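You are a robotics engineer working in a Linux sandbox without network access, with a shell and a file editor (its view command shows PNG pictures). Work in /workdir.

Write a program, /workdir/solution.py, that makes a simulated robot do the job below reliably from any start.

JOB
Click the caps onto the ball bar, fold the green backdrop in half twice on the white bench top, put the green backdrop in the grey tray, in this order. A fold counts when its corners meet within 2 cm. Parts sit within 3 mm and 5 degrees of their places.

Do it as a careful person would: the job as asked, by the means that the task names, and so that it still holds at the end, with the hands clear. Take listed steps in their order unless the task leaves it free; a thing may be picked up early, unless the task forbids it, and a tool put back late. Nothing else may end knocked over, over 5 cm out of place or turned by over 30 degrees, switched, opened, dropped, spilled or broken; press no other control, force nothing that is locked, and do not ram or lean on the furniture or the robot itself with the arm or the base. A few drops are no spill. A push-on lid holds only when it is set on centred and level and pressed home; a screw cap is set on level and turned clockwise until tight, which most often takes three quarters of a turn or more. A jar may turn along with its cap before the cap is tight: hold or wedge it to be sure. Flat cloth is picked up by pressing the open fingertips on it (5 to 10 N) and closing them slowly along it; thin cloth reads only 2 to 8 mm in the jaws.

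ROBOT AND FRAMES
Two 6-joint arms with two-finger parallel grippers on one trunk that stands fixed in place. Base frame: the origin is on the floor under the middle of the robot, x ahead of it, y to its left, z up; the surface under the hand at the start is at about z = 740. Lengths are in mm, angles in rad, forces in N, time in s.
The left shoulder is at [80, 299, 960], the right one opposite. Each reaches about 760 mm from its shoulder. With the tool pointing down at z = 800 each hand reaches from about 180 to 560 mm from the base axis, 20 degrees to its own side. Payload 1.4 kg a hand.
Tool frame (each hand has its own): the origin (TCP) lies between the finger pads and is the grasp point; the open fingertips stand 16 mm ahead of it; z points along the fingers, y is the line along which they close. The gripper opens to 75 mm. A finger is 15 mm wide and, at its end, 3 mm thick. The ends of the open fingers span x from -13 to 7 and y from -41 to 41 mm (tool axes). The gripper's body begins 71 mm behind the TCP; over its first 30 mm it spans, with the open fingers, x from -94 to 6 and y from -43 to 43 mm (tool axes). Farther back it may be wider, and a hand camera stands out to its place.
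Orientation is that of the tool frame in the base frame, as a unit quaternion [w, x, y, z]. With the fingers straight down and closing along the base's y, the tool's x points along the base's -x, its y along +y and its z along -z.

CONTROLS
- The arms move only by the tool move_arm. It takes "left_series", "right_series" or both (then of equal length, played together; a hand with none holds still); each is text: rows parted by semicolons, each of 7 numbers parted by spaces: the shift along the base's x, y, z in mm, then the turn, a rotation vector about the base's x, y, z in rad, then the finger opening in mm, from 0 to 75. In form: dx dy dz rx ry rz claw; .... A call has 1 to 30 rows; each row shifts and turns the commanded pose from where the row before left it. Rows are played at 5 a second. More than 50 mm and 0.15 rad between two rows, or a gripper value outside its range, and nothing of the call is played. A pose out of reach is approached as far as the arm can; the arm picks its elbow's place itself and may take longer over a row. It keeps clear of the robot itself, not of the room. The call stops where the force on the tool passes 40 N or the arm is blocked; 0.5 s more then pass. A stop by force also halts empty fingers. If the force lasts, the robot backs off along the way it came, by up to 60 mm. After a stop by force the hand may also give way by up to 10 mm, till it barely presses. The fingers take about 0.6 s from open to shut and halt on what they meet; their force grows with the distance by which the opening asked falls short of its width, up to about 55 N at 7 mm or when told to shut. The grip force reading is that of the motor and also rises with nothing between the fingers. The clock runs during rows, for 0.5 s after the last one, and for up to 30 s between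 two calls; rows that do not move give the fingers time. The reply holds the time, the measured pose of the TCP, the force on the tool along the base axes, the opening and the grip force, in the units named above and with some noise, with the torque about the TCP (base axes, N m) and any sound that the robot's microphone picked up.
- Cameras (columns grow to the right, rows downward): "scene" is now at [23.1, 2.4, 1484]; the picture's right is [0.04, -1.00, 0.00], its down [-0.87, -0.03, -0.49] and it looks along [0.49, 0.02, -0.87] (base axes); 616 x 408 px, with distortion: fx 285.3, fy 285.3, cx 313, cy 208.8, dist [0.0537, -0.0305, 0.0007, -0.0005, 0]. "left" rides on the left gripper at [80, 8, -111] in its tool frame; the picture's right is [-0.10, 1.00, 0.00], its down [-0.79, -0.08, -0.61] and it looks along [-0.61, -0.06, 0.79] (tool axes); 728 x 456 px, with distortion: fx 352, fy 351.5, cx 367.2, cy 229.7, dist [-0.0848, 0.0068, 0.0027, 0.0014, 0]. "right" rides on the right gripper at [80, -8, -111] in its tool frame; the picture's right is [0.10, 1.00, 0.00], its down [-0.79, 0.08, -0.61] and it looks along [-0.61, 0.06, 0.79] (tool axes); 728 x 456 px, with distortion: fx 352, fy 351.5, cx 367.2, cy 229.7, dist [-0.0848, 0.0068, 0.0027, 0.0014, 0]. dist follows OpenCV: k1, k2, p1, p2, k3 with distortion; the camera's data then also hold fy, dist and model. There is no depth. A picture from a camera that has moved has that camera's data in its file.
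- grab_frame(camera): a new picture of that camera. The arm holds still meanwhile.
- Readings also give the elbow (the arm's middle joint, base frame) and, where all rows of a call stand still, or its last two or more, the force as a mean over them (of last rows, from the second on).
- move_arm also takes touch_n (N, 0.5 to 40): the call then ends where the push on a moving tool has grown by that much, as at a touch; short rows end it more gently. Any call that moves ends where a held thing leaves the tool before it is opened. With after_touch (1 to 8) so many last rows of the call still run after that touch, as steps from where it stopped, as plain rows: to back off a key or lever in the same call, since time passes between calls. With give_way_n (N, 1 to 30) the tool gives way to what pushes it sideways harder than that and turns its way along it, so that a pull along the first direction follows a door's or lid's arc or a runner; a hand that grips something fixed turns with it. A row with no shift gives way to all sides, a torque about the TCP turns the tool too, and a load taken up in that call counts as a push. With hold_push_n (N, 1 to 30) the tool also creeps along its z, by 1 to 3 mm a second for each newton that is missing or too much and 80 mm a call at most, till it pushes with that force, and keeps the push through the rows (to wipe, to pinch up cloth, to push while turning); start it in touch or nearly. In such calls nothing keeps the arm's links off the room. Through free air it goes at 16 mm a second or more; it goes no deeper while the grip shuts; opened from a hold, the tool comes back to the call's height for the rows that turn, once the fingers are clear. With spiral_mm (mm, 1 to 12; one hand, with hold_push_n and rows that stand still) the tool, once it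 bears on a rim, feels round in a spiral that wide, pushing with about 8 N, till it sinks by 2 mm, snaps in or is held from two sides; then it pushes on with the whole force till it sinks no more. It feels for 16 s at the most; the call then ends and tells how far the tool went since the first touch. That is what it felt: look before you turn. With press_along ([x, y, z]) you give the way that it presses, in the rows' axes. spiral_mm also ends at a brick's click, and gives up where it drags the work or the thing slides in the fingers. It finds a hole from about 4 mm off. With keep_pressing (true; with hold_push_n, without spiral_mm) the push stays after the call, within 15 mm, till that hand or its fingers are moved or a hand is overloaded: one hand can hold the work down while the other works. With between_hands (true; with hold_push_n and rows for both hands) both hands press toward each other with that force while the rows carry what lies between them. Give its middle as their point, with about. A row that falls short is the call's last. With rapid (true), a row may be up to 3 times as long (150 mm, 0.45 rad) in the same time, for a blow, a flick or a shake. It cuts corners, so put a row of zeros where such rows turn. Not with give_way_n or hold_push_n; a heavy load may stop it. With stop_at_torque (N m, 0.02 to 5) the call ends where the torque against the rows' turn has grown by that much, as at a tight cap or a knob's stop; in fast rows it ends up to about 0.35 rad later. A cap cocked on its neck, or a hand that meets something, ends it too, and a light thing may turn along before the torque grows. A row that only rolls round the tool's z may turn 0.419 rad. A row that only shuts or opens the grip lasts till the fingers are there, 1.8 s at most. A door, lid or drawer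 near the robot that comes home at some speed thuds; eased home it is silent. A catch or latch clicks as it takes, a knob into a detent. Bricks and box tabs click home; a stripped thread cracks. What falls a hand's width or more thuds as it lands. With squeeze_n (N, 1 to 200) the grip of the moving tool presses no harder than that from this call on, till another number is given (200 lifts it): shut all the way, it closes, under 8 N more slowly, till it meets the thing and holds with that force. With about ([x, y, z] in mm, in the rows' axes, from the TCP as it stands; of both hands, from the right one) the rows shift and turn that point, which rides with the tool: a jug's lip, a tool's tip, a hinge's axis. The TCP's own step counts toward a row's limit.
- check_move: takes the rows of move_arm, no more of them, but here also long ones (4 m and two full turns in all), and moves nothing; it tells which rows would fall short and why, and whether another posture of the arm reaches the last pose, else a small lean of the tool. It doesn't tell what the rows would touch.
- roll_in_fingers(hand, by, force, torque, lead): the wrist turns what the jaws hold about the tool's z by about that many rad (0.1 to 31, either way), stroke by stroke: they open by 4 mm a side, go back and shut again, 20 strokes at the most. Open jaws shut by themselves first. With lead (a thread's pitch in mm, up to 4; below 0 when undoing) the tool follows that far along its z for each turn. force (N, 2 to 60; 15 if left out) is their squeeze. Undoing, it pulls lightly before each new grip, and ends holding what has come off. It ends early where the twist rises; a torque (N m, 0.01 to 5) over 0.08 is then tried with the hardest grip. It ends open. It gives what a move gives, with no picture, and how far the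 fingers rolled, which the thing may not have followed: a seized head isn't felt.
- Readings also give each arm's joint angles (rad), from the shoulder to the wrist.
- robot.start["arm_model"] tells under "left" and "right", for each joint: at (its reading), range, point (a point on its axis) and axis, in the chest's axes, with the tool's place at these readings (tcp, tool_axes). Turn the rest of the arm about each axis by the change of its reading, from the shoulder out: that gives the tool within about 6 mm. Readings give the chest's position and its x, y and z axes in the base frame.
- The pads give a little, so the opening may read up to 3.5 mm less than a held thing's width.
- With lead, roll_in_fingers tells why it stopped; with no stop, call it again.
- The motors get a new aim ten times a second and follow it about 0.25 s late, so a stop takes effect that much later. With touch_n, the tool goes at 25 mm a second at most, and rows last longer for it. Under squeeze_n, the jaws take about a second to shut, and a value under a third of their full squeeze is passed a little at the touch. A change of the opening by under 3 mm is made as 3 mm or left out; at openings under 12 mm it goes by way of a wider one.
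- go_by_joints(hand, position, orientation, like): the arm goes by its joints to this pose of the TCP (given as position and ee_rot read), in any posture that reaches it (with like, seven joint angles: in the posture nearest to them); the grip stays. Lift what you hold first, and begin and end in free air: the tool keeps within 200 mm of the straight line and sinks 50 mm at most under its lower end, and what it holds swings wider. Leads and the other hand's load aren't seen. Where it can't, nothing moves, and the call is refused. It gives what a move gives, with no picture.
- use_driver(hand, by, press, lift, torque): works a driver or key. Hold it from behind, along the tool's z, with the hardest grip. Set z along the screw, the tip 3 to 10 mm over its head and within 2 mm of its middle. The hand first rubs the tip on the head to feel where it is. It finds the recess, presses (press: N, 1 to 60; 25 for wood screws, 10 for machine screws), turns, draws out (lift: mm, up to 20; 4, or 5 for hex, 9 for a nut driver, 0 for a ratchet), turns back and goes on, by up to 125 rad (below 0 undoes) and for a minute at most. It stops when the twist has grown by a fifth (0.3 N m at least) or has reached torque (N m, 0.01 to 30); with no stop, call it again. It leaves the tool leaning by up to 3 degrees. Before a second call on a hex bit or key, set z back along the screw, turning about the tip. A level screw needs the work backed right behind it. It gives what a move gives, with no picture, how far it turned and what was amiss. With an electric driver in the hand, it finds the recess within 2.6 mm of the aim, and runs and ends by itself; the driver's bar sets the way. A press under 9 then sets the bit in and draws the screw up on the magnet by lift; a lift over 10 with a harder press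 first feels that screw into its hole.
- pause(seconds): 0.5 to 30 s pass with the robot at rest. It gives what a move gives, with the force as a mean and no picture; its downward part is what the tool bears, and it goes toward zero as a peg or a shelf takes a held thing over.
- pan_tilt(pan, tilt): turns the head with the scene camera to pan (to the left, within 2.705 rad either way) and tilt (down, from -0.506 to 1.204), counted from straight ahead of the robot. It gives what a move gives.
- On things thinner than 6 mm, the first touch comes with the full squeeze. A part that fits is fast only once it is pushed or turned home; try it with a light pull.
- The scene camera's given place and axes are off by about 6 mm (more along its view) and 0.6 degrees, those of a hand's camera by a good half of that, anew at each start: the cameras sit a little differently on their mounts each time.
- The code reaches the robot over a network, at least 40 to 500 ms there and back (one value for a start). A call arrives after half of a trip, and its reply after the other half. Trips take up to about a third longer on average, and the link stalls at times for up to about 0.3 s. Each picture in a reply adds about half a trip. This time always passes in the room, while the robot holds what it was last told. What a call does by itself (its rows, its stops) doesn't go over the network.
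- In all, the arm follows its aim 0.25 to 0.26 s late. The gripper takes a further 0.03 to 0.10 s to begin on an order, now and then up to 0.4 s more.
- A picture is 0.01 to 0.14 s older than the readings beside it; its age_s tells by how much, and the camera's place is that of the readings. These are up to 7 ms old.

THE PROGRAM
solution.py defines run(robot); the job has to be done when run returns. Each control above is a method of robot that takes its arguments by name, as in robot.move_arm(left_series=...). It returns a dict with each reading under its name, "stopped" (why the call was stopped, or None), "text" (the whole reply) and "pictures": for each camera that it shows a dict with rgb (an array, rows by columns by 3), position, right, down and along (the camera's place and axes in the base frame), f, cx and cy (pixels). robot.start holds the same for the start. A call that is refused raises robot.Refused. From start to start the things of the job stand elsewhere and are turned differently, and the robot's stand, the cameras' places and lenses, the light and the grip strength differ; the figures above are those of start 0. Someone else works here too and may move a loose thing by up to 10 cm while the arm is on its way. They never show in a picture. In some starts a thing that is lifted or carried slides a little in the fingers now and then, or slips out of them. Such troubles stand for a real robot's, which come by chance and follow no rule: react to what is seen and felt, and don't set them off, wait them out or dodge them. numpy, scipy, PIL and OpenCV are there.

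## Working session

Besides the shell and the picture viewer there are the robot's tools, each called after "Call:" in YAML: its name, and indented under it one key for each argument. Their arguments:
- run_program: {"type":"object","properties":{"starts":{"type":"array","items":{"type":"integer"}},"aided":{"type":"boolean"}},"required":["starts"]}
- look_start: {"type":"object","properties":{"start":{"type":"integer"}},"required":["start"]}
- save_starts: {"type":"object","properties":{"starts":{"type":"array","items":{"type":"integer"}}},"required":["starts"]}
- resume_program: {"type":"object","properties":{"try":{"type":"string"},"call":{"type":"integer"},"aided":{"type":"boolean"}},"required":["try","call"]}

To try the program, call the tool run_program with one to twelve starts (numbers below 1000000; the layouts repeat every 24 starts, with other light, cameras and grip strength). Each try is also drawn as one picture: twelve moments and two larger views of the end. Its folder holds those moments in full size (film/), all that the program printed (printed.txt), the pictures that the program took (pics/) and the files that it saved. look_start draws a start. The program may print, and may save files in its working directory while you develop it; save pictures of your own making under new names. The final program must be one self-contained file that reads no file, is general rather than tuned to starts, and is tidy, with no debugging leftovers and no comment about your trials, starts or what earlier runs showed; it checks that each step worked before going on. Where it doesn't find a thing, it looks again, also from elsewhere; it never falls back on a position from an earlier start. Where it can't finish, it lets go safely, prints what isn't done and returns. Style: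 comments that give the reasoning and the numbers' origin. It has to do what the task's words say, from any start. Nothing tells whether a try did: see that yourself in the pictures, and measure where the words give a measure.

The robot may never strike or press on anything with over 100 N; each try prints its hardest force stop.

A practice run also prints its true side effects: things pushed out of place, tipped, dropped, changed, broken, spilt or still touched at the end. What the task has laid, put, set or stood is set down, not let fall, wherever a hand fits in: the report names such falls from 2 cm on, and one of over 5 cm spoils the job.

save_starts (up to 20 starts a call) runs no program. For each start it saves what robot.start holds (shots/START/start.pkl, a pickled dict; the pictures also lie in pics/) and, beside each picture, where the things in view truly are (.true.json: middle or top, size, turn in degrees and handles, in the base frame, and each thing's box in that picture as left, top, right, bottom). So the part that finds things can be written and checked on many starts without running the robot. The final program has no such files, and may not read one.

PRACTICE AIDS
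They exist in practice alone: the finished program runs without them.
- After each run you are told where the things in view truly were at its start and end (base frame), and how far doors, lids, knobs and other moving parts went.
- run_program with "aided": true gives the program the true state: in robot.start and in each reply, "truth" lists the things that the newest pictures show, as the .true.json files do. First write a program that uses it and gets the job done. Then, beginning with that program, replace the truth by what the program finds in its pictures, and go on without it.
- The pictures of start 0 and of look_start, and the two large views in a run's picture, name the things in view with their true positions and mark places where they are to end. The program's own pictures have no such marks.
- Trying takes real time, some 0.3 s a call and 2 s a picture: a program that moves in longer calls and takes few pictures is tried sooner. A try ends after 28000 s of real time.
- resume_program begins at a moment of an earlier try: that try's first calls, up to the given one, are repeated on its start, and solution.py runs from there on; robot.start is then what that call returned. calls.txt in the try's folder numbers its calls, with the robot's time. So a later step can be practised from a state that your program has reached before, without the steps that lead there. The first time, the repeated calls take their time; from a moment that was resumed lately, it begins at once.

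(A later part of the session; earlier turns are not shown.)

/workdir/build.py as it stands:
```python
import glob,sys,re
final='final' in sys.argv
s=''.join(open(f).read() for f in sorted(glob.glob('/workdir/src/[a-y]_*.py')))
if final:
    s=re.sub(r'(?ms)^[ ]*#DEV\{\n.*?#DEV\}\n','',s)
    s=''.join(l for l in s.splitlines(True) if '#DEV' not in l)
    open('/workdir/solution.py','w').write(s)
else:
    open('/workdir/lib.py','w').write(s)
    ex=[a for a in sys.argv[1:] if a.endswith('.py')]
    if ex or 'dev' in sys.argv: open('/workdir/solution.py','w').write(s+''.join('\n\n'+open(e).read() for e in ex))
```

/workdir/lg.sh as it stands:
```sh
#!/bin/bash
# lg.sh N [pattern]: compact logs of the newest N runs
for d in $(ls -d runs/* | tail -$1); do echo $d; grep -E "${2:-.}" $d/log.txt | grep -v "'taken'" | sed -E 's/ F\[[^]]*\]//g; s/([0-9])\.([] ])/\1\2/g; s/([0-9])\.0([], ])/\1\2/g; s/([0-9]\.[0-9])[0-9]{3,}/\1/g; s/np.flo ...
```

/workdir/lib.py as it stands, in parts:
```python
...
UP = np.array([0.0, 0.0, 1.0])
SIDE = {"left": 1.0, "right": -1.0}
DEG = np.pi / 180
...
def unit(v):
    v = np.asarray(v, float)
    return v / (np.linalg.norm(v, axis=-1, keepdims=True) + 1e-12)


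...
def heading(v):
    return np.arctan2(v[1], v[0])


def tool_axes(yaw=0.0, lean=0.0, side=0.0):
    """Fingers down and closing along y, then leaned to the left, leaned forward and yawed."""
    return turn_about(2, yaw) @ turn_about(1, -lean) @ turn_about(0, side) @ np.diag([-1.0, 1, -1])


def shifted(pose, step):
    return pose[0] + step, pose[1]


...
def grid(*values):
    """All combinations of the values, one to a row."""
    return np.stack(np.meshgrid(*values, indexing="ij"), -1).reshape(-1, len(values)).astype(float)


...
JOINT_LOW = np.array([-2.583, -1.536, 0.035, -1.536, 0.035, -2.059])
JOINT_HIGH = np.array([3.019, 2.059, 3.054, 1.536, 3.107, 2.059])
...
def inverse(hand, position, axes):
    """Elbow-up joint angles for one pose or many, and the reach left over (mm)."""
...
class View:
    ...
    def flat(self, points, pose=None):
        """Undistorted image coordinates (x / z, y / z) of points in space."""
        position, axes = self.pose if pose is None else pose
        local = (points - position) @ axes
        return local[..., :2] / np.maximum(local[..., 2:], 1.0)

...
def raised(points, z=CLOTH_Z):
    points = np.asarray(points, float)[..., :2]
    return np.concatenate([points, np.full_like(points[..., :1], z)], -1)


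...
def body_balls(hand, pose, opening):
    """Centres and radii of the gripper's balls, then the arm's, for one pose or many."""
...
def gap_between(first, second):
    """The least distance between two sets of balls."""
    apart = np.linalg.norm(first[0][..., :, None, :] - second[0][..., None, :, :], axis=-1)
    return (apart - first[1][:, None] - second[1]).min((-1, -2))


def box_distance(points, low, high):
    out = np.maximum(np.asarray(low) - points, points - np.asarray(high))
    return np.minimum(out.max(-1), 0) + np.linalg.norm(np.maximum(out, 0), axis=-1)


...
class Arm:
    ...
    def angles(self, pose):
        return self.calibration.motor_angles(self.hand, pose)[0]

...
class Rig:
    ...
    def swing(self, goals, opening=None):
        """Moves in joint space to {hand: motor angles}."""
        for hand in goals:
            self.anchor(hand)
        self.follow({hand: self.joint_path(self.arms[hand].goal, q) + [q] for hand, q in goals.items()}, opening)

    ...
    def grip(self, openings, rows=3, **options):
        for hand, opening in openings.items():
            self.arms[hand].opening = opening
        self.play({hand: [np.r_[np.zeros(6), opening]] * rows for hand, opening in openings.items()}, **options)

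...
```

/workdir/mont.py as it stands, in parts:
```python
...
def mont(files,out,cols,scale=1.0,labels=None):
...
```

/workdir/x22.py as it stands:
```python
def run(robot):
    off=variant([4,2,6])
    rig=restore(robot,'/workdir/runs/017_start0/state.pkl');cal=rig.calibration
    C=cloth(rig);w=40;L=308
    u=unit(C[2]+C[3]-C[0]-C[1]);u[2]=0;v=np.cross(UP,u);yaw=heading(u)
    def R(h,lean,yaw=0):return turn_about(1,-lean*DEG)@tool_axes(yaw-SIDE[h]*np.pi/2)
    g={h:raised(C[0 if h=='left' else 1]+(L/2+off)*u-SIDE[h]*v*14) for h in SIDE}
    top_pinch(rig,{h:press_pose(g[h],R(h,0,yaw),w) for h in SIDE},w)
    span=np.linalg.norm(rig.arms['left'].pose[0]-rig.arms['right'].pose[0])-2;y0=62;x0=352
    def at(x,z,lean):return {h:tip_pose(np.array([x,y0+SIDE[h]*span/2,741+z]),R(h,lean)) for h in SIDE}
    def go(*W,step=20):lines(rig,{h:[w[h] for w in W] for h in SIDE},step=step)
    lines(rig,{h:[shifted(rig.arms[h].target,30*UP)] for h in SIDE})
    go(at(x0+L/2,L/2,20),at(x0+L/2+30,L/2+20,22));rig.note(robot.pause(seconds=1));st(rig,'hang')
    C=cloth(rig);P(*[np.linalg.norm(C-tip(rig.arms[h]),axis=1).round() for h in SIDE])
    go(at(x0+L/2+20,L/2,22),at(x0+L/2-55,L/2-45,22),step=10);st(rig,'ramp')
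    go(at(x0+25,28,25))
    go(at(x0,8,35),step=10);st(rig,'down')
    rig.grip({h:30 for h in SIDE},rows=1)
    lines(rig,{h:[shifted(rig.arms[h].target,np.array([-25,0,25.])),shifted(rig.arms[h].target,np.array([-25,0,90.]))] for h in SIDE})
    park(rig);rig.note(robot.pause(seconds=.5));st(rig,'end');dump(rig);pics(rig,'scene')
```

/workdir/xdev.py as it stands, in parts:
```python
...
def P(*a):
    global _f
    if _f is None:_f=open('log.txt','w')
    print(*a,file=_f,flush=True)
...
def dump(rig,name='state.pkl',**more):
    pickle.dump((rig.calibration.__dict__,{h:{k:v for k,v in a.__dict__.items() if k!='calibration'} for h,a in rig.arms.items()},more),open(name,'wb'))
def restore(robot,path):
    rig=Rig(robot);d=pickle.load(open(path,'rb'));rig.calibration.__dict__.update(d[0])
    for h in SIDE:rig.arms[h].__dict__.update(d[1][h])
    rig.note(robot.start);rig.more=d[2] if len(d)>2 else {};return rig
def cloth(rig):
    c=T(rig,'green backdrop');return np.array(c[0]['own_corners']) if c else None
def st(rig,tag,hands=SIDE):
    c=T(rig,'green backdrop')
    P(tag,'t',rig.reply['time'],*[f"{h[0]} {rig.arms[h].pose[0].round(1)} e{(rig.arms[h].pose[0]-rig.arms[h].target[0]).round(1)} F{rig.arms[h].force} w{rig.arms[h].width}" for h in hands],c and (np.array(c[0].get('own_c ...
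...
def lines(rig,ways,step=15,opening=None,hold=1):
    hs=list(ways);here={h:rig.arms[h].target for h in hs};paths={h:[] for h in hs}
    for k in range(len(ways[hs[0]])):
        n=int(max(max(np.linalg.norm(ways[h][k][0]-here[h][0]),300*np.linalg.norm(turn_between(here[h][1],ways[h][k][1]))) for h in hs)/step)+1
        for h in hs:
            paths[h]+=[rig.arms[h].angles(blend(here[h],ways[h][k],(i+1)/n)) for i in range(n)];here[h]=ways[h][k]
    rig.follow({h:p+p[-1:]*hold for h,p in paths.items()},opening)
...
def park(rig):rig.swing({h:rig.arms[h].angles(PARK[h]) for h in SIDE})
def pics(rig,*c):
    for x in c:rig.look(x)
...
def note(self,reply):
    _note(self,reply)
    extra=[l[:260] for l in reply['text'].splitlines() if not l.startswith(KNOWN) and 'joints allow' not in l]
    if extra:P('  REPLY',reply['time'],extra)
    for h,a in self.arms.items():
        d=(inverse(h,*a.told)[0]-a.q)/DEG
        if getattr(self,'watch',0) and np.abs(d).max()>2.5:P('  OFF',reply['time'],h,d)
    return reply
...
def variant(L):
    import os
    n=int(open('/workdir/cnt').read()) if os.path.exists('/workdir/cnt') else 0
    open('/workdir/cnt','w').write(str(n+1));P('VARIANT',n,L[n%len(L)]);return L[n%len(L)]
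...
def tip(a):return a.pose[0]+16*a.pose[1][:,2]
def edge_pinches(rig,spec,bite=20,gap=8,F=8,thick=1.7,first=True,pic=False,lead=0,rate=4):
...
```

```bash
cd /workdir; cat > t13.py <<'E'
from lib import *
def cands(h,p,yaws,sides=(0,),w=30,leans=range(-15,50,5)):
    G=grid(yaws,leans,sides);R=np.array([tool_axes(*(g*DEG)) for g in G]);pos=np.array(p,float)-16*R[:,:,2]
    q,sp=inverse(h,pos,R);m=np.minimum(q-JOINT_LOW,JOINT_HIGH-q).min(1)/DEG
    X,r=body_balls(h,(pos,R),w);c=(box_distance(X[:,:-14],[-500,-450,794],[165,450,893])-r[:-14]).min(1)
    ok=(sp>12)&(m>6)&(c>12)&((X[...,2]-r).min(1)>732)
    return G[ok],X[ok],r
def pair(A,B,n=2):
    if not len(A[0]) or not len(B[0]):return []
    d=np.array([gap_between((a,A[2]),(B[1],B[2])) for a in A[1]])
    return [(round(d.flat[k]),A[0][k//d.shape[1]].astype(int).tolist(),B[0][k%d.shape[1]].astype(int).tolist()) for k in np.argsort(-d.ravel())[:n]]
if __name__=='__main__':
  for xn,y in[(290,-129),(320,-129),(365,-229),(320,-29)]:
    for YL in([-20],[-45],[-90]):
        print(xn,y,'L',YL,[pair(cands('left',(xn+10,y+10,744),YL),cands('right',(xn+144,y+10,744),[YR]),1) for YR in(0,20,45,90)])
  for xn,y,z in[(320,-129,1000),(320,-29,1000),(365,-229,1000),(320,65,750),(320,165,750),(365,-30,750)]:
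    for YL in([-20],[-45]):
        print(xn,y,z,'L',YL,[pair(cands('left',(xn+10,y,z),YL,(-30,0,30),4,range(5,66,10)),cands('right',(xn+144,y,z),[YR],(-30,-15,0,15,30),4,range(-5,50,10)),1) for YR in(0,20,45)])
E
python3 t13.py
```

```text
290 -129 L [-20] [[(1, [-20, 10, 0], [0, -10, 0])], [(4, [-20, 10, 0], [20, -10, 0])], [(15, [-20, 10, 0], [45, -5, 0])], [(10, [-20, 10, 0], [90, 45, 0])]]
290 -129 L [-45] [[(46, [-45, 45, 0], [0, -15, 0])], [(50, [-45, 45, 0], [20, -10, 0])], [(76, [-45, 45, 0], [45, -15, 0])], [(52, [-45, 45, 0], [90, 25, 0])]]
290 -129 L [-90] [[(30, [-90, 20, 0], [0, -15, 0])], [(29, [-90, 45, 0], [20, -10, 0])], [(57, [-90, 45, 0], [45, -15, 0])], [(48, [-90, 45, 0], [90, 45, 0])]]
320 -129 L [-20] [[(12, [-20, 30, 0], [0, -5, 0])], [(25, [-20, 30, 0], [20, -5, 0])], [(43, [-20, 30, 0], [45, -5, 0])], [(37, [-20, 30, 0], [90, 45, 0])]]
320 -129 L [-45] [[(23, [-45, 45, 0], [0, -5, 0])], [(43, [-45, 45, 0], [20, -5, 0])], [(67, [-45, 45, 0], [45, -5, 0])], [(52, [-45, 45, 0], [90, 25, 0])]]
320 -129 L [-90] [[(10, [-90, 10, 0], [0, -5, 0])], [(20, [-90, 45, 0], [20, -5, 0])], [(50, [-90, 45, 0], [45, -5, 0])], [(48, [-90, 45, 0], [90, 45, 0])]]
365 -229 L [-20] [[(32, [-20, 45, 0], [0, -5, 0])], [(39, [-20, 45, 0], [20, -5, 0])], [(58, [-20, 45, 0], [45, 5, 0])], [(62, [-20, 45, 0], [90, 45, 0])]]
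365 -229 L [-45] [[(23, [-45, 45, 0], [0, -5, 0])], [(43, [-45, 45, 0], [20, -5, 0])], [(67, [-45, 45, 0], [45, -5, 0])], [(52, [-45, 45, 0], [90, 25, 0])]]
365 -229 L [-90] [[(7, [-90, 45, 0], [0, -5, 0])], [(20, [-90, 45, 0], [20, -5, 0])], [(50, [-90, 45, 0], [45, -5, 0])], [(48, [-90, 45, 0], [90, 45, 0])]]
320 -29 L [-20] [[(2, [-20, 25, 0], [0, 10, 0])], [(6, [-20, 30, 0], [20, 40, 0])], [(33, [-20, 30, 0], [45, 5, 0])], [(37, [-20, 30, 0], [90, 45, 0])]]
320 -29 L [-45] [[(1, [-45, 45, 0], [0, 5, 0])], [(29, [-45, 45, 0], [20, 5, 0])], [(51, [-45, 45, 0], [45, 5, 0])], [(52, [-45, 45, 0], [90, 25, 0])]]
320 -29 L [-90] [[(2, [-90, 0, 0], [0, 5, 0])], [(17, [-90, 45, 0], [20, 25, 0])], [(49, [-90, 45, 0], [45, 5, 0])], [(48, [-90, 45, 0], [90, 45, 0])]]
320 -129 1000 L [-20] [[(94, [-20, 65, -30], [0, 5, 30])], [(104, [-20, 65, -30], [20, 25, 30])], [(114, [-20, 65, -30], [45, 35, 30])]]
320 -129 1000 L [-45] [[(90, [-45, 65, -30], [0, 5, 30])], [(105, [-45, 65, 0], [20, 25, 30])], [(108, [-45, 65, 0], [45, 45, 30])]]
320 -29 1000 L [-20] [[(83, [-20, 65, -30], [0, 15, 30])], [(106, [-20, 65, 0], [20, 25, 30])], [(117, [-20, 65, 0], [45, 35, 30])]]
320 -29 1000 L [-45] [[(80, [-45, 65, -30], [0, 15, 30])], [(105, [-45, 65, 0], [20, 25, 30])], [(114, [-45, 65, 0], [45, 35, 30])]]
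365 -229 1000 L [-20] [[(78, [-20, 65, -30], [0, 15, 30])], [(93, [-20, 65, -30], [20, 35, 30])], [(92, [-20, 65, -30], [45, 35, 15])]]
365 -229 1000 L [-45] [[(80, [-45, 65, -30], [0, 15, 30])], [(85, [-45, 65, 0], [20, 35, 30])], [(86, [-45, 65, 0], [45, 45, 15])]]
320 65 750 L [-20] [[(72, [-20, 45, -30], [0, -5, 30])], [(77, [-20, 45, -30], [20, 15, 30])], [(90, [-20, 45, -30], [45, 25, 30])]]
320 65 750 L [-45] [[(78, [-45, 55, 0], [0, -5, 30])], [(99, [-45, 55, 0], [20, 15, 30])], [(107, [-45, 55, 0], [45, 25, 30])]]
320 165 750 L [-20] [[(68, [-20, 45, -30], [0, 15, 30])], [(73, [-20, 45, -30], [20, 25, 30])], [(89, [-20, 45, -30], [45, 45, 30])]]
320 165 750 L [-45] [[(59, [-45, 55, 0], [0, 15, 30])], [(90, [-45, 55, 0], [20, 25, 30])], [(106, [-45, 55, 0], [45, 35, 30])]]
365 -30 750 L [-20] [[(68, [-20, 45, -30], [0, 15, 30])], [(96, [-20, 55, 0], [20, 25, 30])], [(116, [-20, 55, 0], [45, 25, 30])]]
365 -30 750 L [-45] [[(65, [-45, 55, 0], [0, 5, 30])], [(99, [-45, 55, 0], [20, 15, 30])], [(108, [-45, 45, 30], [45, 25, 30])]]
```

```bash
cd /workdir
cat > x30.py <<'E'
def run(robot):
    V=variant([((42,0,8),(32,45,8)),((32,0,14),(44,45,8)),((14,0,8),(20,45,8))])
    rig=restore(robot,'/workdir/runs/048_start0/state.pkl');cal=rig.calibration
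    C=cloth(rig);v=unit(C[0]+C[3]-C[1]-C[2]);v[2]=0;u=np.cross(v,UP);yaw=heading(u)
    for rnd in range(2):
      for h,ids,(bite,ang,F) in zip(('right','left'),([1,2],[0,3]),V[::1-2*rnd]):
        s=SIDE[h];a=rig.arms[h];C=cloth(rig)[ids];c=raised(C.mean(0));R=tool_axes(yaw-s*ang*DEG,5*DEG);d=-s*R[:,1]
        g=edge_pinches(rig,{h:(c-(10*u if ang==0 else 0),d,R)},bite,F=F,pic=False)[h]
        lines(rig,{h:[shifted(g,45*UP+15*d)]});pics(rig,h);P(h,bite,ang,F,'before',C[0]-C[1],'rel',((cloth(rig)[ids]-tip(a))@np.c_[d,np.cross(UP,d),UP]).round().tolist(),a.width)
        lines(rig,{h:[shifted(g,10*UP-(bite+3)*d)]});rig.grip({h:30},rows=1)
        lines(rig,{h:[shifted(a.target,-30*d+2*UP),shifted(a.target,-30*d+70*UP)]});pics(rig,h);P('  after',(cloth(rig)[ids]-C).tolist())
        rig.swing({h:a.angles(shifted(a.target,80*UP))})
E
rm -f cnt; python3 build.py xdev.py x30.py
```

```text
(no output)
```

Call:
resume_program:
  try: "048_start0"
  call: 79
  aided: true

```text
start 0: the program crashed; ended at 197 s after 39 calls; force stops 0; side effects: none; picture: runs/063_start0/film.png
truly, at the start (base frame, mm): sphere cap middle [653.0, 451.0, 759.0], turned -31.0 degrees; sphere cap middle [361.0, 394.0, 759.0], turned 169.0 degrees; sphere cap middle [281.0, 362.0, 759.0], turned -144.0 degrees; sphere cap middle [476.0, 379.0, 759.0], turned 149.0 degrees; green backdrop middle [440.0, 44.0, 741.0], its own corners [[278.0, 225.0, 741.0], [296.0, -154.0, 741.0], [604.0, -137.0, 741.0], [582.0, 241.0, 742.0]], 98% lying open; white bench top top [498.0, -295.0, 740.0], turned -90.0 degrees; tray top [412.0, -342.0, 744.0], turned -90.0 degrees; ball bar middle [383.0, 290.0, 771.0], turned -90.0 degrees; grey tray middle [412.0, -342.0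, 752.0], turned -90.0 degrees
truly, at the end (base frame, mm): sphere cap middle [653.0, 451.0, 759.0], turned -31.0 degrees; sphere cap middle [361.0, 394.0, 759.0], turned 169.0 degrees; sphere cap middle [281.0, 362.0, 759.0], turned -144.0 degrees; sphere cap middle [476.0, 379.0, 759.0], turned 149.0 degrees; green backdrop middle [454.0, 18.0, 742.0], its own corners [[533.0, 205.0, 745.0], [512.0, -163.0, 741.0], [513.0, -175.0, 752.0], [529.0, 201.0, 746.0]], 51% lying open; white bench top top [498.0, -295.0, 740.0], turned -90.0 degrees; tray top [412.0, -342.0, 744.0], turned -90.0 degrees; ball bar middle [383.0, 290.0, 771.0], turned -90.0 degrees; grey tray middle [412.0, -342.0, 752.0], turned -90.0 degrees; hexagon post middle [525.0, -546.0, 776.0], turned -90.0 degrees; hexagon post middle [467.0, -546.0, 776.0], turned -90.0 degrees; hexagon post middle [409.0, -546.0, 776.0], turned -90.0 degrees; hexagon post middle [351.0, -546.0, 776.0], turned -90.0 degrees; post holder middle [438.0, -575.0, 747.0], turned -90.0 degrees; hexagon post middle [525.0, -604.0, 776.0], turned -90.0 degrees; hexagon post middle [467.0, -604.0, 776.0], turned -90.0 degrees
Traceback (most recent call last):
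  File "solution.py", line 1111, in run
    rig.swing({h:a.angles(shifted(a.target,80*UP))})
    ~~~~~~~~~^^^^^^^^^^^^^^^^^^^^^^^^^^^^^^^^^^^^^^^
  File "solution.py", line 841, in swing
    self.follow({hand: self.joint_path(self.arms[hand].goal, q) + [q] for hand, q in goals.items()}, opening)
    ~~~~~~~~~~~^^^^^^^^^^^^^^^^^^^^^^^^^^^^^^^^^^^^^^^^^^^^^^^^^^^^^^^^^^^^^^^^^^^^^^^^^^^^^^^^^^^^^^^^^^^^^^
  File "solution.py", line 815, in follow
    self.play({hand: [self.arms[hand].step_to(q, self.arms[hand].opening if opening is None else opening)
    ~~~~~~~~~^^^^^^^^^^^^^^^^^^^^^^^^^^^^^^^^^^^^^^^^^^^^^^^^^^^^^^^^^^^^^^^^^^^^^^^^^^^^^^^^^^^^^^^^^^^^
  File "solution.py", line 797, in play
    raise Stopped(self.reply["stopped"] or "a pose was out of reach")
<run_path>.Stopped: a pose was out of reach
```

Call:
resume_program:
  try: "048_start0"
  call: 79
  aided: true

```text
start 0: the program crashed; ended at 181 s after 28 calls; force stops 0; side effects: none; picture: runs/064_start0/film.png
truly, at the start (base frame, mm): sphere cap middle [653.0, 451.0, 759.0], turned -31.0 degrees; sphere cap middle [361.0, 394.0, 759.0], turned 169.0 degrees; sphere cap middle [281.0, 362.0, 759.0], turned -144.0 degrees; sphere cap middle [476.0, 379.0, 759.0], turned 149.0 degrees; green backdrop middle [440.0, 44.0, 741.0], its own corners [[278.0, 225.0, 741.0], [296.0, -154.0, 741.0], [604.0, -137.0, 741.0], [582.0, 241.0, 742.0]], 98% lying open; white bench top top [498.0, -295.0, 740.0], turned -90.0 degrees; tray top [412.0, -342.0, 744.0], turned -90.0 degrees; ball bar middle [383.0, 290.0, 771.0], turned -90.0 degrees; grey tray middle [412.0, -342.0, 752.0], turned -90.0 degrees
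truly, at the end (base frame, mm): sphere cap middle [653.0, 451.0, 759.0], turned -31.0 degrees; sphere cap middle [281.0, 362.0, 759.0], turned -144.0 degrees; green backdrop middle [442.0, 62.0, 742.0], its own corners [[528.0, 239.0, 745.0], [490.0, -134.0, 741.0], [489.0, -135.0, 750.0], [530.0, 236.0, 746.0]], 51% lying open; white bench top top [498.0, -295.0, 740.0], turned -90.0 degrees; tray top [412.0, -342.0, 744.0], turned -90.0 degrees; ball bar middle [383.0, 290.0, 771.0], turned -90.0 degrees; grey tray middle [412.0, -342.0, 752.0], turned -90.0 degrees; hexagon post middle [467.0, -546.0, 776.0], turned -90.0 degrees; hexagon post middle [525.0, -546.0, 776.0], turned -90.0 degrees; hexagon post middle [409.0, -546.0, 776.0], turned -90.0 degrees; hexagon post middle [351.0, -546.0, 776.0], turned -90.0 degrees
Traceback (most recent call last):
  File "solution.py", line 1111, in run
    rig.swing({h:a.angles(shifted(a.target,80*UP))})
    ~~~~~~~~~^^^^^^^^^^^^^^^^^^^^^^^^^^^^^^^^^^^^^^^
  File "solution.py", line 841, in swing
    self.follow({hand: self.joint_path(self.arms[hand].goal, q) + [q] for hand, q in goals.items()}, opening)
    ~~~~~~~~~~~^^^^^^^^^^^^^^^^^^^^^^^^^^^^^^^^^^^^^^^^^^^^^^^^^^^^^^^^^^^^^^^^^^^^^^^^^^^^^^^^^^^^^^^^^^^^^^
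  File "solution.py", line 815, in follow
    self.play({hand: [self.arms[hand].step_to(q, self.arms[hand].opening if opening is None else opening)
    ~~~~~~~~~^^^^^^^^^^^^^^^^^^^^^^^^^^^^^^^^^^^^^^^^^^^^^^^^^^^^^^^^^^^^^^^^^^^^^^^^^^^^^^^^^^^^^^^^^^^^
  File "solution.py", line 797, in play
    raise Stopped(self.reply["stopped"] or "a pose was out of reach")
<run_path>.Stopped: a pose was out of reach
```

Call:
resume_program:
  try: "048_start0"
  call: 79
  aided: true

```text
start 0: the program crashed; ended at 194 s after 39 calls; force stops 0; side effects: none; picture: runs/065_start0/film.png
truly, at the start (base frame, mm): sphere cap middle [653.0, 451.0, 759.0], turned -31.0 degrees; sphere cap middle [361.0, 394.0, 759.0], turned 169.0 degrees; sphere cap middle [281.0, 362.0, 759.0], turned -144.0 degrees; sphere cap middle [476.0, 379.0, 759.0], turned 149.0 degrees; green backdrop middle [440.0, 44.0, 741.0], its own corners [[278.0, 225.0, 741.0], [296.0, -154.0, 741.0], [604.0, -137.0, 741.0], [582.0, 241.0, 742.0]], 98% lying open; white bench top top [498.0, -295.0, 740.0], turned -90.0 degrees; tray top [412.0, -342.0, 744.0], turned -90.0 degrees; ball bar middle [383.0, 290.0, 771.0], turned -90.0 degrees; grey tray middle [412.0, -342.0, 752.0], turned -90.0 degrees
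truly, at the end (base frame, mm): sphere cap middle [653.0, 451.0, 759.0], turned -31.0 degrees; sphere cap middle [361.0, 394.0, 759.0], turned 169.0 degrees; sphere cap middle [281.0, 362.0, 759.0], turned -144.0 degrees; sphere cap middle [476.0, 379.0, 759.0], turned 149.0 degrees; green backdrop middle [443.0, 48.0, 742.0], its own corners [[514.0, 237.0, 750.0], [510.0, -141.0, 747.0], [510.0, -141.0, 751.0], [514.0, 231.0, 756.0]], 51% lying open; tray top [412.0, -342.0, 744.0], turned -90.0 degrees; ball bar middle [383.0, 290.0, 771.0], turned -90.0 degrees; grey tray middle [412.0, -342.0, 752.0], turned -90.0 degrees; hexagon post middle [525.0, -546.0, 776.0], turned -90.0 degrees; hexagon post middle [467.0, -546.0, 776.0], turned -90.0 degrees; hexagon post middle [409.0, -546.0, 776.0], turned -90.0 degrees; hexagon post middle [351.0, -546.0, 776.0], turned -90.0 degrees; post holder middle [438.0, -575.0, 747.0], turned -90.0 degrees
Traceback (most recent call last):
  File "solution.py", line 1111, in run
    rig.swing({h:a.angles(shifted(a.target,80*UP))})
    ~~~~~~~~~^^^^^^^^^^^^^^^^^^^^^^^^^^^^^^^^^^^^^^^
  File "solution.py", line 841, in swing
    self.follow({hand: self.joint_path(self.arms[hand].goal, q) + [q] for hand, q in goals.items()}, opening)
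    ~~~~~~~~~~~^^^^^^^^^^^^^^^^^^^^^^^^^^^^^^^^^^^^^^^^^^^^^^^^^^^^^^^^^^^^^^^^^^^^^^^^^^^^^^^^^^^^^^^^^^^^^^
  File "solution.py", line 815, in follow
    self.play({hand: [self.arms[hand].step_to(q, self.arms[hand].opening if opening is None else opening)
    ~~~~~~~~~^^^^^^^^^^^^^^^^^^^^^^^^^^^^^^^^^^^^^^^^^^^^^^^^^^^^^^^^^^^^^^^^^^^^^^^^^^^^^^^^^^^^^^^^^^^^
  File "solution.py", line 797, in play
    raise Stopped(self.reply["stopped"] or "a pose was out of reach")
<run_path>.Stopped: a pose was out of reach
```

```bash
cd /workdir; ./lg.sh 3; cat mont.py
```

```text
runs/063_start0
VARIANT 0 ((42, 0, 8), (32, 45, 8))
press right [-1.07 -0.25 3 ] tilt -0.3 13.2
shut right inner moved -10.1 w 4.8 33.2
right 42 0 8 before [-1 -2 -2] rel [[2, -9, -1], [1, -9, 3]] 3.7
 after [[-9, -41, 0], [-10, -43, 3]]
press left [-2.92 0.56 -0.13] tilt 0.3 10.8
shut left inner moved -7.5 w 3.1 5.9
left 32 45 8 before [ 0 3 -2] rel [[-3, 1, -0], [-4, 3, 4]] 2.0
 after [[25, 15, 5], [22, 15, 3]]
press right [-1.16 -0.3 2.97] tilt -0.1 11.8
shut right inner moved -10.1 w 3.7 8.7
right 32 45 8 before [ 1 -2 -3] rel [[-1, -1, -4], [-1, 10, 9]] 3.4
 after [[22, -8, 0], [24, -22, 8]]
 REPLY 197.3 ['right hand out of reach, approached as far as the arm can: row 7 (row 7: joint 4 at its end (1 is at the shoulder); short by 10 mm and 0 rad)']
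runs/064_start0
VARIANT 1 ((32, 0, 14), (44, 45, 8))
press right [-1.9 -2.14 2.18] tilt -0.3 18.6
shut right inner moved -5.4 w 7.5 31.7
right 32 0 14 before [-1 -2 -2] rel [[-1, -6, -6], [-1, -5, 18]] 7.5
 after [[-14, -14, 0], [-10, -35, 14]]
press left [-4.35 -0.07 -0.39] tilt 0.0 9.9
shut left inner moved -11.6 w 3.1 15.0
left 44 45 8 before [ 0 3 -2] rel [[-4, 3, -1], [-4, 7, 4]] 3.1
 after [[26, 20, 4], [28, 20, 3]]
 REPLY 181.2 ['left hand out of reach, approached as far as the arm can: row 8 (row 8: joint 4 at its end (1 is at the shoulder); short by 10 mm and 0 rad)']
runs/065_start0
VARIANT 2 ((14, 0, 8), (20, 45, 8))
press right [-0.35 -1.23 3.32] tilt -0.1 13.8
shut right inner moved -7.2 w 1.7 54.1
right 14 0 8 before [-1 -2 -2] rel [[-27, -10, -40], [2, -8, 7]] 1.7
 after [[-6, -13, 0], [-8, -17, 4]]
press left [-4.37 1.25 -0.2 ] tilt 0.3 10.7
shut left inner moved -5.4 w 2.4 10.9
left 20 45 8 before [ 0 4 -2] rel [[-5, 3, 1], [-5, 7, 10]] 2.4
 after [[18, 9, 11], [19, 10, 15]]
press right [-0.45 0.56 3.02] tilt -0.1 11.8
shut right inner moved -7.1 w 3.1 8.3
right 20 45 8 before [-1 0 -6] rel [[0, -2, 0], [1, -1, 4]] 2.7
 after [[21, -13, 6], [20, -13, 4]]
 REPLY 193.6 ['right hand out of reach, approached as far as the arm can: row 6 (row 6: joint 4 at its end (1 is at the shoulder); short by 13 mm and 0 rad)']
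import sys,cv2,numpy as np
def mont(files,out,cols,scale=1.0,labels=None):
    ims=[cv2.imread(f) if isinstance(f,str) else f for f in files]
    h=max(i.shape[0] for i in ims);w=max(i.shape[1] for i in ims)
    rows=(len(ims)+cols-1)//cols
    M=np.zeros((rows*h,cols*w,3),np.uint8)
    for k,i in enumerate(ims):
        i=i.copy()
        lab=labels[k] if labels else (files[k].split('/')[-1] if isinstance(files[k],str) else str(k))
        cv2.putText(i,lab,(5,18),0,0.55,(0,255,255),2)
        M[k//cols*h:k//cols*h+i.shape[0],k%cols*w:k%cols*w+i.shape[1]]=i
    if scale!=1:M=cv2.resize(M,None,fx=scale,fy=scale,interpolation=cv2.INTER_AREA if scale<1 else cv2.INTER_CUBIC)
    cv2.imwrite(out,M)
if __name__=='__main__':
    mont(sys.argv[4:],sys.argv[1],int(sys.argv[2]),float(sys.argv[3]))
```

```bash
cd /workdir; cat > cm.py <<'E'
# cm.py N cols pattern: cropped (around the fingertips) montage of the hand pictures of the newest N runs
import sys,glob,re,cv2,os
from mont import mont
ds=sorted(glob.glob('runs/*'))[-int(sys.argv[1]):];fs=[f for d in ds for f in sorted(glob.glob(d+'/pics/*.png'),key=lambda f:int(os.path.basename(f).split('_')[0])) if 'scene' not in f]
if len(sys.argv)>3:fs=eval('fs'+sys.argv[3])
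m=int(os.environ.get('M',130))
mont([cv2.imread(f)[max(0,175-m):175+m*3//4,346-m+(42 if 'left' in f else 0):346+m+(42 if 'left' in f else 0)] for f in fs],'v/a.png',int(sys.argv[2]),float(os.environ.get('S',1)),[f[5:8]+' '+os.path.basename(f)[:5] for f in fs])
E
python3 cm.py 3 6
```

```text
(no output)
```

View /workdir/v/a.png

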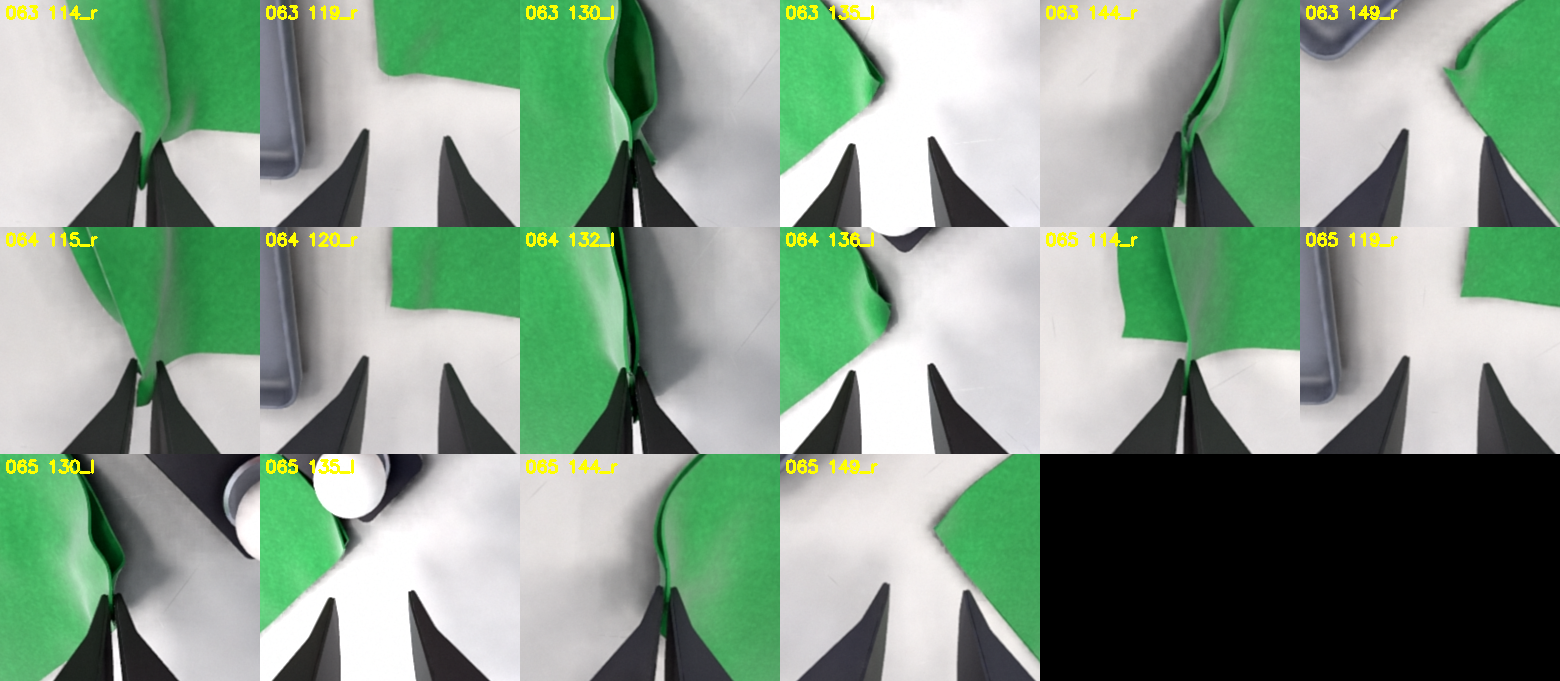

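```bash
cd /workdir
cat > t15.py <<'E'
from t13 import *
for xn,y in[(365,-87),(365,-137),(300,-187),(320,-187),(300,-237),(320,-237),(290,-287),(320,-299)]:
    for YL in([0],[-20],[-45],[-90]):
        print(xn,y,'L',YL,[pair(cands('left',(xn+12,y+20,744),YL,w=50),cands('right',(xn+142,y+20,744),[YR],w=50),1) for YR in(-20,0,20,45)])
for xn,y,z in[(320,-50,1110),(320,-150,1110),(365,-50,1110)]:
    for YL in([-20],[-45]):
        print(xn,y,z,'L',YL,[pair(cands('left',(xn+10,y,z),YL,(-30,0,30),4,range(5,76,10)),cands('right',(xn+144,y,z),[YR],(-30,-15,0,15,30),4,range(-5,60,10)),1) for YR in(0,20,45)])
E
python3 t15.py
```

```text
365 -87 L [0] [[(3, [0, 45, 0], [-20, 5, 0])], [(1, [0, 30, 0], [0, 35, 0])], [(8, [0, 45, 0], [20, 45, 0])], [(44, [0, 45, 0], [45, 25, 0])]]
365 -87 L [-20] [[(3, [-20, 25, 0], [-20, 5, 0])], [(2, [-20, 45, 0], [0, 20, 0])], [(15, [-20, 45, 0], [20, 45, 0])], [(49, [-20, 45, 0], [45, 10, 0])]]
365 -87 L [-45] [[(0, [-45, 25, 0], [-20, 15, 0])], [(4, [-45, 45, 0], [0, 20, 0])], [(21, [-45, 45, 0], [20, 10, 0])], [(33, [-45, 45, 0], [45, 10, 0])]]
365 -87 L [-90] [[(3, [-90, 30, 0], [-20, 25, 0])], [(1, [-90, 45, 0], [0, 20, 0])], [(12, [-90, 45, 0], [20, 20, 0])], [(32, [-90, 40, 0], [45, 10, 0])]]
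365 -137 L [0] [[(17, [0, 45, 0], [-20, 0, 0])], [(6, [0, 45, 0], [0, 5, 0])], [(9, [0, 45, 0], [20, 5, 0])], [(44, [0, 45, 0], [45, 25, 0])]]
365 -137 L [-20] [[(11, [-20, 45, 0], [-20, 0, 0])], [(5, [-20, 45, 0], [0, 5, 0])], [(19, [-20, 45, 0], [20, 5, 0])], [(54, [-20, 45, 0], [45, 5, 0])]]
365 -137 L [-45] [[(0, [-45, 25, 0], [-20, 15, 0])], [(4, [-45, 45, 0], [0, 20, 0])], [(31, [-45, 45, 0], [20, 5, 0])], [(39, [-45, 45, 0], [45, 5, 0])]]
365 -137 L [-90] [[(4, [-90, 15, 0], [-20, 0, 0])], [(1, [-90, 45, 0], [0, 20, 0])], [(12, [-90, 45, 0], [20, 20, 0])], [(38, [-90, 45, 0], [45, 5, 0])]]
300 -187 L [0] [[], [], [], []]
300 -187 L [-20] [[(6, [-20, 15, 0], [-20, -15, 0])], [(2, [-20, 15, 0], [0, -15, 0])], [(5, [-20, 15, 0], [20, -10, 0])], [(18, [-20, 15, 0], [45, -5, 0])]]
300 -187 L [-45] [[(35, [-45, 45, 0], [-20, -15, 0])], [(42, [-45, 45, 0], [0, -15, 0])], [(55, [-45, 45, 0], [20, -15, 0])], [(70, [-45, 45, 0], [45, -15, 0])]]
300 -187 L [-90] [[(31, [-90, 20, 0], [-20, -15, 0])], [(25, [-90, 25, 0], [0, -15, 0])], [(32, [-90, 45, 0], [20, -15, 0])], [(51, [-90, 45, 0], [45, -15, 0])]]
320 -187 L [0] [[(19, [0, 25, 0], [-20, -15, 0])], [(12, [0, 25, 0], [0, -10, 0])], [(11, [0, 25, 0], [20, -5, 0])], [(21, [0, 25, 0], [45, 15, 0])]]
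320 -187 L [-20] [[(31, [-20, 30, 0], [-20, -15, 0])], [(23, [-20, 30, 0], [0, -10, 0])], [(30, [-20, 30, 0], [20, -10, 0])], [(40, [-20, 30, 0], [45, -5, 0])]]
320 -187 L [-45] [[(35, [-45, 45, 0], [-20, -15, 0])], [(32, [-45, 45, 0], [0, -10, 0])], [(48, [-45, 45, 0], [20, -10, 0])], [(70, [-45, 45, 0], [45, -15, 0])]]
320 -187 L [-90] [[(31, [-90, 20, 0], [-20, -15, 0])], [(13, [-90, 20, 0], [0, -10, 0])], [(23, [-90, 45, 0], [20, -10, 0])], [(51, [-90, 45, 0], [45, -15, 0])]]
300 -237 L [0] [[], [], [], []]
300 -237 L [-20] [[], [], [], []]
300 -237 L [-45] [[(35, [-45, 45, 0], [-20, -15, 0])], [(42, [-45, 45, 0], [0, -15, 0])], [(55, [-45, 45, 0], [20, -15, 0])], [(70, [-45, 45, 0], [45, -15, 0])]]
300 -237 L [-90] [[(27, [-90, 25, 0], [-20, -15, 0])], [(25, [-90, 25, 0], [0, -15, 0])], [(32, [-90, 45, 0], [20, -15, 0])], [(51, [-90, 45, 0], [45, -15, 0])]]
320 -237 L [0] [[], [], [], []]
320 -237 L [-20] [[(27, [-20, 30, 0], [-20, -15, 0])], [(22, [-20, 30, 0], [0, -10, 0])], [(23, [-20, 30, 0], [20, -5, 0])], [(34, [-20, 30, 0], [45, 0, 0])]]
320 -237 L [-45] [[(35, [-45, 45, 0], [-20, -15, 0])], [(42, [-45, 45, 0], [0, -15, 0])], [(55, [-45, 45, 0], [20, -15, 0])], [(70, [-45, 45, 0], [45, -15, 0])]]
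320 -237 L [-90] [[(25, [-90, 30, 0], [-20, -15, 0])], [(24, [-90, 45, 0], [0, -15, 0])], [(32, [-90, 45, 0], [20, -15, 0])], [(51, [-90, 45, 0], [45, -15, 0])]]
290 -287 L [0] [[], [], [], []]
290 -287 L [-20] [[], [], [], []]
290 -287 L [-45] [[(35, [-45, 45, 0], [-20, -15, 0])], [(42, [-45, 45, 0], [0, -15, 0])], [(55, [-45, 45, 0], [20, -15, 0])], [(63, [-45, 45, 0], [45, -10, 0])]]
290 -287 L [-90] [[(23, [-90, 35, 0], [-20, -15, 0])], [(24, [-90, 45, 0], [0, -15, 0])], [(32, [-90, 45, 0], [20, -15, 0])], [(51, [-90, 45, 0], [45, -15, 0])]]
320 -299 L [0] [[], [], [], []]
320 -299 L [-20] [[], [], [], []]
320 -299 L [-45] [[(35, [-45, 45, 0], [-20, -15, 0])], [(42, [-45, 45, 0], [0, -15, 0])], [(48, [-45, 45, 0], [20, -15, 0])], [(60, [-45, 45, 0], [45, -10, 0])]]
320 -299 L [-90] [[(19, [-90, 45, 0], [-20, -15, 0])], [(24, [-90, 45, 0], [0, -15, 0])], [(32, [-90, 45, 0], [20, -15, 0])], [(51, [-90, 45, 0], [45, -15, 0])]]
320 -50 1110 L [-20] [[(62, [-20, 75, -30], [0, 35, 30])], [(102, [-20, 75, 0], [20, 35, 30])], [(103, [-20, 75, -30], [45, 55, 30])]]
320 -50 1110 L [-45] [[(63, [-45, 75, -30], [0, 35, 30])], [(102, [-45, 75, 30], [20, 35, 30])], [(103, [-45, 75, 0], [45, 55, 30])]]
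320 -150 1110 L [-20] [[(74, [-20, 75, -30], [0, 25, 30])], [(99, [-20, 75, -30], [20, 35, 30])], [(89, [-20, 75, -30], [45, 45, 15])]]
320 -150 1110 L [-45] [[(76, [-45, 75, -30], [0, 25, 30])], [(95, [-45, 75, 0], [20, 35, 30])], [(89, [-45, 75, 0], [45, 45, 15])]]
365 -50 1110 L [-20] [[(55, [-20, 75, -30], [0, 55, 30])], [(89, [-20, 75, 0], [20, 45, 30])], [(82, [-20, 75, 0], [45, 55, 15])]]
365 -50 1110 L [-45] [[(56, [-45, 75, -30], [0, 45, 30])], [(90, [-45, 75, 30], [20, 45, 30])], [(82, [-45, 75, 30], [45, 55, 15])]]
```

```bash
cd /workdir; sed -e 's/off=variant(\[4,2,6\])/off=2/; s/y0=62/y0=15/; s/x0=352/x0=335/' x22.py > x31.py; python3 build.py xdev.py x31.py
cat > x32.py <<'E'
def run(robot):
    bite,delta=variant([(40,10)])
    rig=restore(robot,'/workdir/runs/066_start0/state.pkl');cal=rig.calibration
    C=cloth(rig);r=rig.arms['right'];l=rig.arms['left'];v=unit(C[0]+C[3]-C[1]-C[2]);v[2]=0;u=np.cross(v,UP);yaw=heading(u)
    D=raised((C[0]+C[3])/2);A=D-153*u
    def Rs(k,m=0):return {'left':tool_axes(yaw-(45-20*k)*DEG,(5+15*k+20*m)*DEG,-25*k*DEG),'right':tool_axes(yaw+(45-10*k)*DEG,(45+8*k+17*m)*DEG)}
    R=Rs(0)
    g=edge_pinches(rig,{'left':(D,-R['left'][:,1],R['left']),'right':(A,-R['right'][:,1],R['right'])},bite,pic=False)
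    t0={h:g[h][0]+16*g[h][1][:,2] for h in SIDE};P(t0,D,A)
    def at(dy,z,k,m=0):R=Rs(k,m);return {h:(t0[h]+dy*v+z*UP-16*R[h][:,2],R[h]) for h in SIDE}
    def go(*W,step=20):
        lines(rig,{h:[w[h] for w in W] for h in SIDE},step=step);P('gap',gap_between(*[body_balls(h,rig.arms[h].pose,4) for h in SIDE]))
    go(at(-10,40,.3));st(rig,'lift');pics(rig,'right','left')
    Lh=355
    go(at(0,120,1),at(20,Lh+25,1,1),step=25);rig.note(robot.pause(seconds=1));st(rig,'hang');pics(rig,'right','left')
    go(at(10,Lh,1,1),at(-65,Lh-45,1,1),step=10);st(rig,'ramp')
    go(at(-175-delta,Lh-193-delta,1,.3));st(rig,'turn');pics(rig,'right','left')
    C=cloth(rig);Cc=(C[1]+C[2])/2;dy=(Cc-D)@v;P('dy',dy,'dx',(Cc-D)@u)
    go(at(dy-50,55,.6),at(dy,8,0),step=12);st(rig,'down');pics(rig,'right','left');dump(rig,t0=t0,v=v,u=u,dy=dy)
    rig.grip({h:36 for h in SIDE},rows=1);st(rig,'open');pics(rig,'right','left')
    go(at(dy+15,25,0),at(dy+15,90,0));st(rig,'up');pics(rig,'right','left')
    park(rig);rig.note(robot.pause(seconds=.5));st(rig,'end',[]);pics(rig,'scene');dump(rig,'end.pkl')
E
```

```text
(no output)
```

Call:
resume_program:
  try: "017_start0"
  call: 55
  aided: true

```text
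start 0: the program ran to its end; ended at 138 s after 24 calls; force stops 0; side effects: none; picture: runs/066_start0/film.png
truly, at the start (base frame, mm): sphere cap middle [653.0, 451.0, 759.0], turned -31.0 degrees; sphere cap middle [361.0, 394.0, 759.0], turned 169.0 degrees; sphere cap middle [281.0, 362.0, 759.0], turned -144.0 degrees; sphere cap middle [476.0, 379.0, 759.0], turned 149.0 degrees; green backdrop middle [440.0, 44.0, 741.0], its own corners [[278.0, 225.0, 741.0], [296.0, -154.0, 741.0], [604.0, -137.0, 741.0], [582.0, 241.0, 742.0]], 98% lying open; white bench top top [498.0, -295.0, 740.0], turned -90.0 degrees; tray top [412.0, -342.0, 744.0], turned -90.0 degrees; ball bar middle [383.0, 290.0, 771.0], turned -90.0 degrees; grey tray middle [412.0, -342.0, 752.0], turned -90.0 degrees
truly, at the end (base frame, mm): sphere cap middle [653.0, 451.0, 759.0], turned -31.0 degrees; sphere cap middle [361.0, 394.0, 759.0], turned 169.0 degrees; sphere cap middle [281.0, 362.0, 759.0], turned -144.0 degrees; sphere cap middle [476.0, 379.0, 759.0], turned 149.0 degrees; green backdrop middle [400.0, 16.0, 741.0], its own corners [[470.0, 210.0, 741.0], [474.0, -179.0, 741.0], [474.0, -176.0, 743.0], [471.0, 207.0, 743.0]], 50% lying open; white bench top top [498.0, -295.0, 740.0], turned -90.0 degrees; tray top [412.0, -342.0, 744.0], turned -90.0 degrees; hexagon post middle [351.0, -546.0, 776.0], turned -90.0 degrees; hexagon post middle [409.0, -546.0, 776.0], turned -90.0 degrees; hexagon post middle [351.0, -604.0, 776.0], turned -90.0 degrees; hexagon post middle [467.0, -546.0, 776.0], turned -90.0 degrees; grey tray middle [412.0, -342.0, 752.0], turned -90.0 degrees; ball bar middle [383.0, 290.0, 771.0], turned -90.0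 degrees; hexagon post middle [409.0, -604.0, 776.0], turned -90.0 degrees; post holder middle [438.0, -575.0, 747.0], turned -90.0 degrees; hexagon post middle [467.0, -604.0, 776.0], turned -90.0 degrees
```

```bash
cd /workdir; ./lg.sh 1 end; tail -1 runs/066_start0/calls.txt; rm -f cnt; python3 build.py xdev.py x32.py
```

```text
runs/066_start0
end t 137.7 l [ 329.3 440.5 1000.3] e[-1.2 0.5 -1.2] w29.9 r [ 330 -439 997.8] e[-0.6 0.5 -2.7] w30.3 ([[470, 210, 741], [474, -179, 741], [474, -176, 743], [471, 207, 743]], 747, 0.5)
79 137.8 s grab_frame
```

Call:
resume_program:
  try: "066_start0"
  call: 79
  aided: true

```text
start 0: the program ran to its end; ended at 185 s after 33 calls; force stops 0; side effects: none; picture: runs/067_start0/film.png
truly, at the start (base frame, mm): sphere cap middle [653.0, 451.0, 759.0], turned -31.0 degrees; sphere cap middle [361.0, 394.0, 759.0], turned 169.0 degrees; sphere cap middle [281.0, 362.0, 759.0], turned -144.0 degrees; sphere cap middle [476.0, 379.0, 759.0], turned 149.0 degrees; green backdrop middle [440.0, 44.0, 741.0], its own corners [[278.0, 225.0, 741.0], [296.0, -154.0, 741.0], [604.0, -137.0, 741.0], [582.0, 241.0, 742.0]], 98% lying open; white bench top top [498.0, -295.0, 740.0], turned -90.0 degrees; tray top [412.0, -342.0, 744.0], turned -90.0 degrees; ball bar middle [383.0, 290.0, 771.0], turned -90.0 degrees; grey tray middle [412.0, -342.0, 752.0], turned -90.0 degrees
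truly, at the end (base frame, mm): sphere cap middle [653.0, 451.0, 759.0], turned -31.0 degrees; sphere cap middle [361.0, 394.0, 759.0], turned 169.0 degrees; sphere cap middle [281.0, 362.0, 759.0], turned -144.0 degrees; sphere cap middle [476.0, 379.0, 759.0], turned 149.0 degrees; green backdrop middle [396.0, 109.0, 748.0], its own corners [[457.0, 180.0, 760.0], [430.0, 229.0, 745.0], [492.0, 187.0, 741.0], [451.0, 188.0, 756.0]], 28% lying open; white bench top top [498.0, -295.0, 740.0], turned -90.0 degrees; tray top [412.0, -342.0, 744.0], turned -90.0 degrees; hexagon post middle [351.0, -546.0, 776.0], turned -90.0 degrees; hexagon post middle [409.0, -546.0, 776.0], turned -90.0 degrees; hexagon post middle [351.0, -604.0, 776.0], turned -90.0 degrees; hexagon post middle [467.0, -546.0, 776.0], turned -90.0 degrees; grey tray middle [412.0, -342.0, 752.0], turned -90.0 degrees; ball bar middle [383.0, 290.0, 771.0], turned -90.0 degrees; hexagon post middle [409.0, -604.0, 776.0], turned -90.0 degrees; post holder middle [438.0, -575.0, 747.0], turned -90.0 degrees; hexagon post middle [467.0, -604.0, 776.0], turned -90.0 degrees
```

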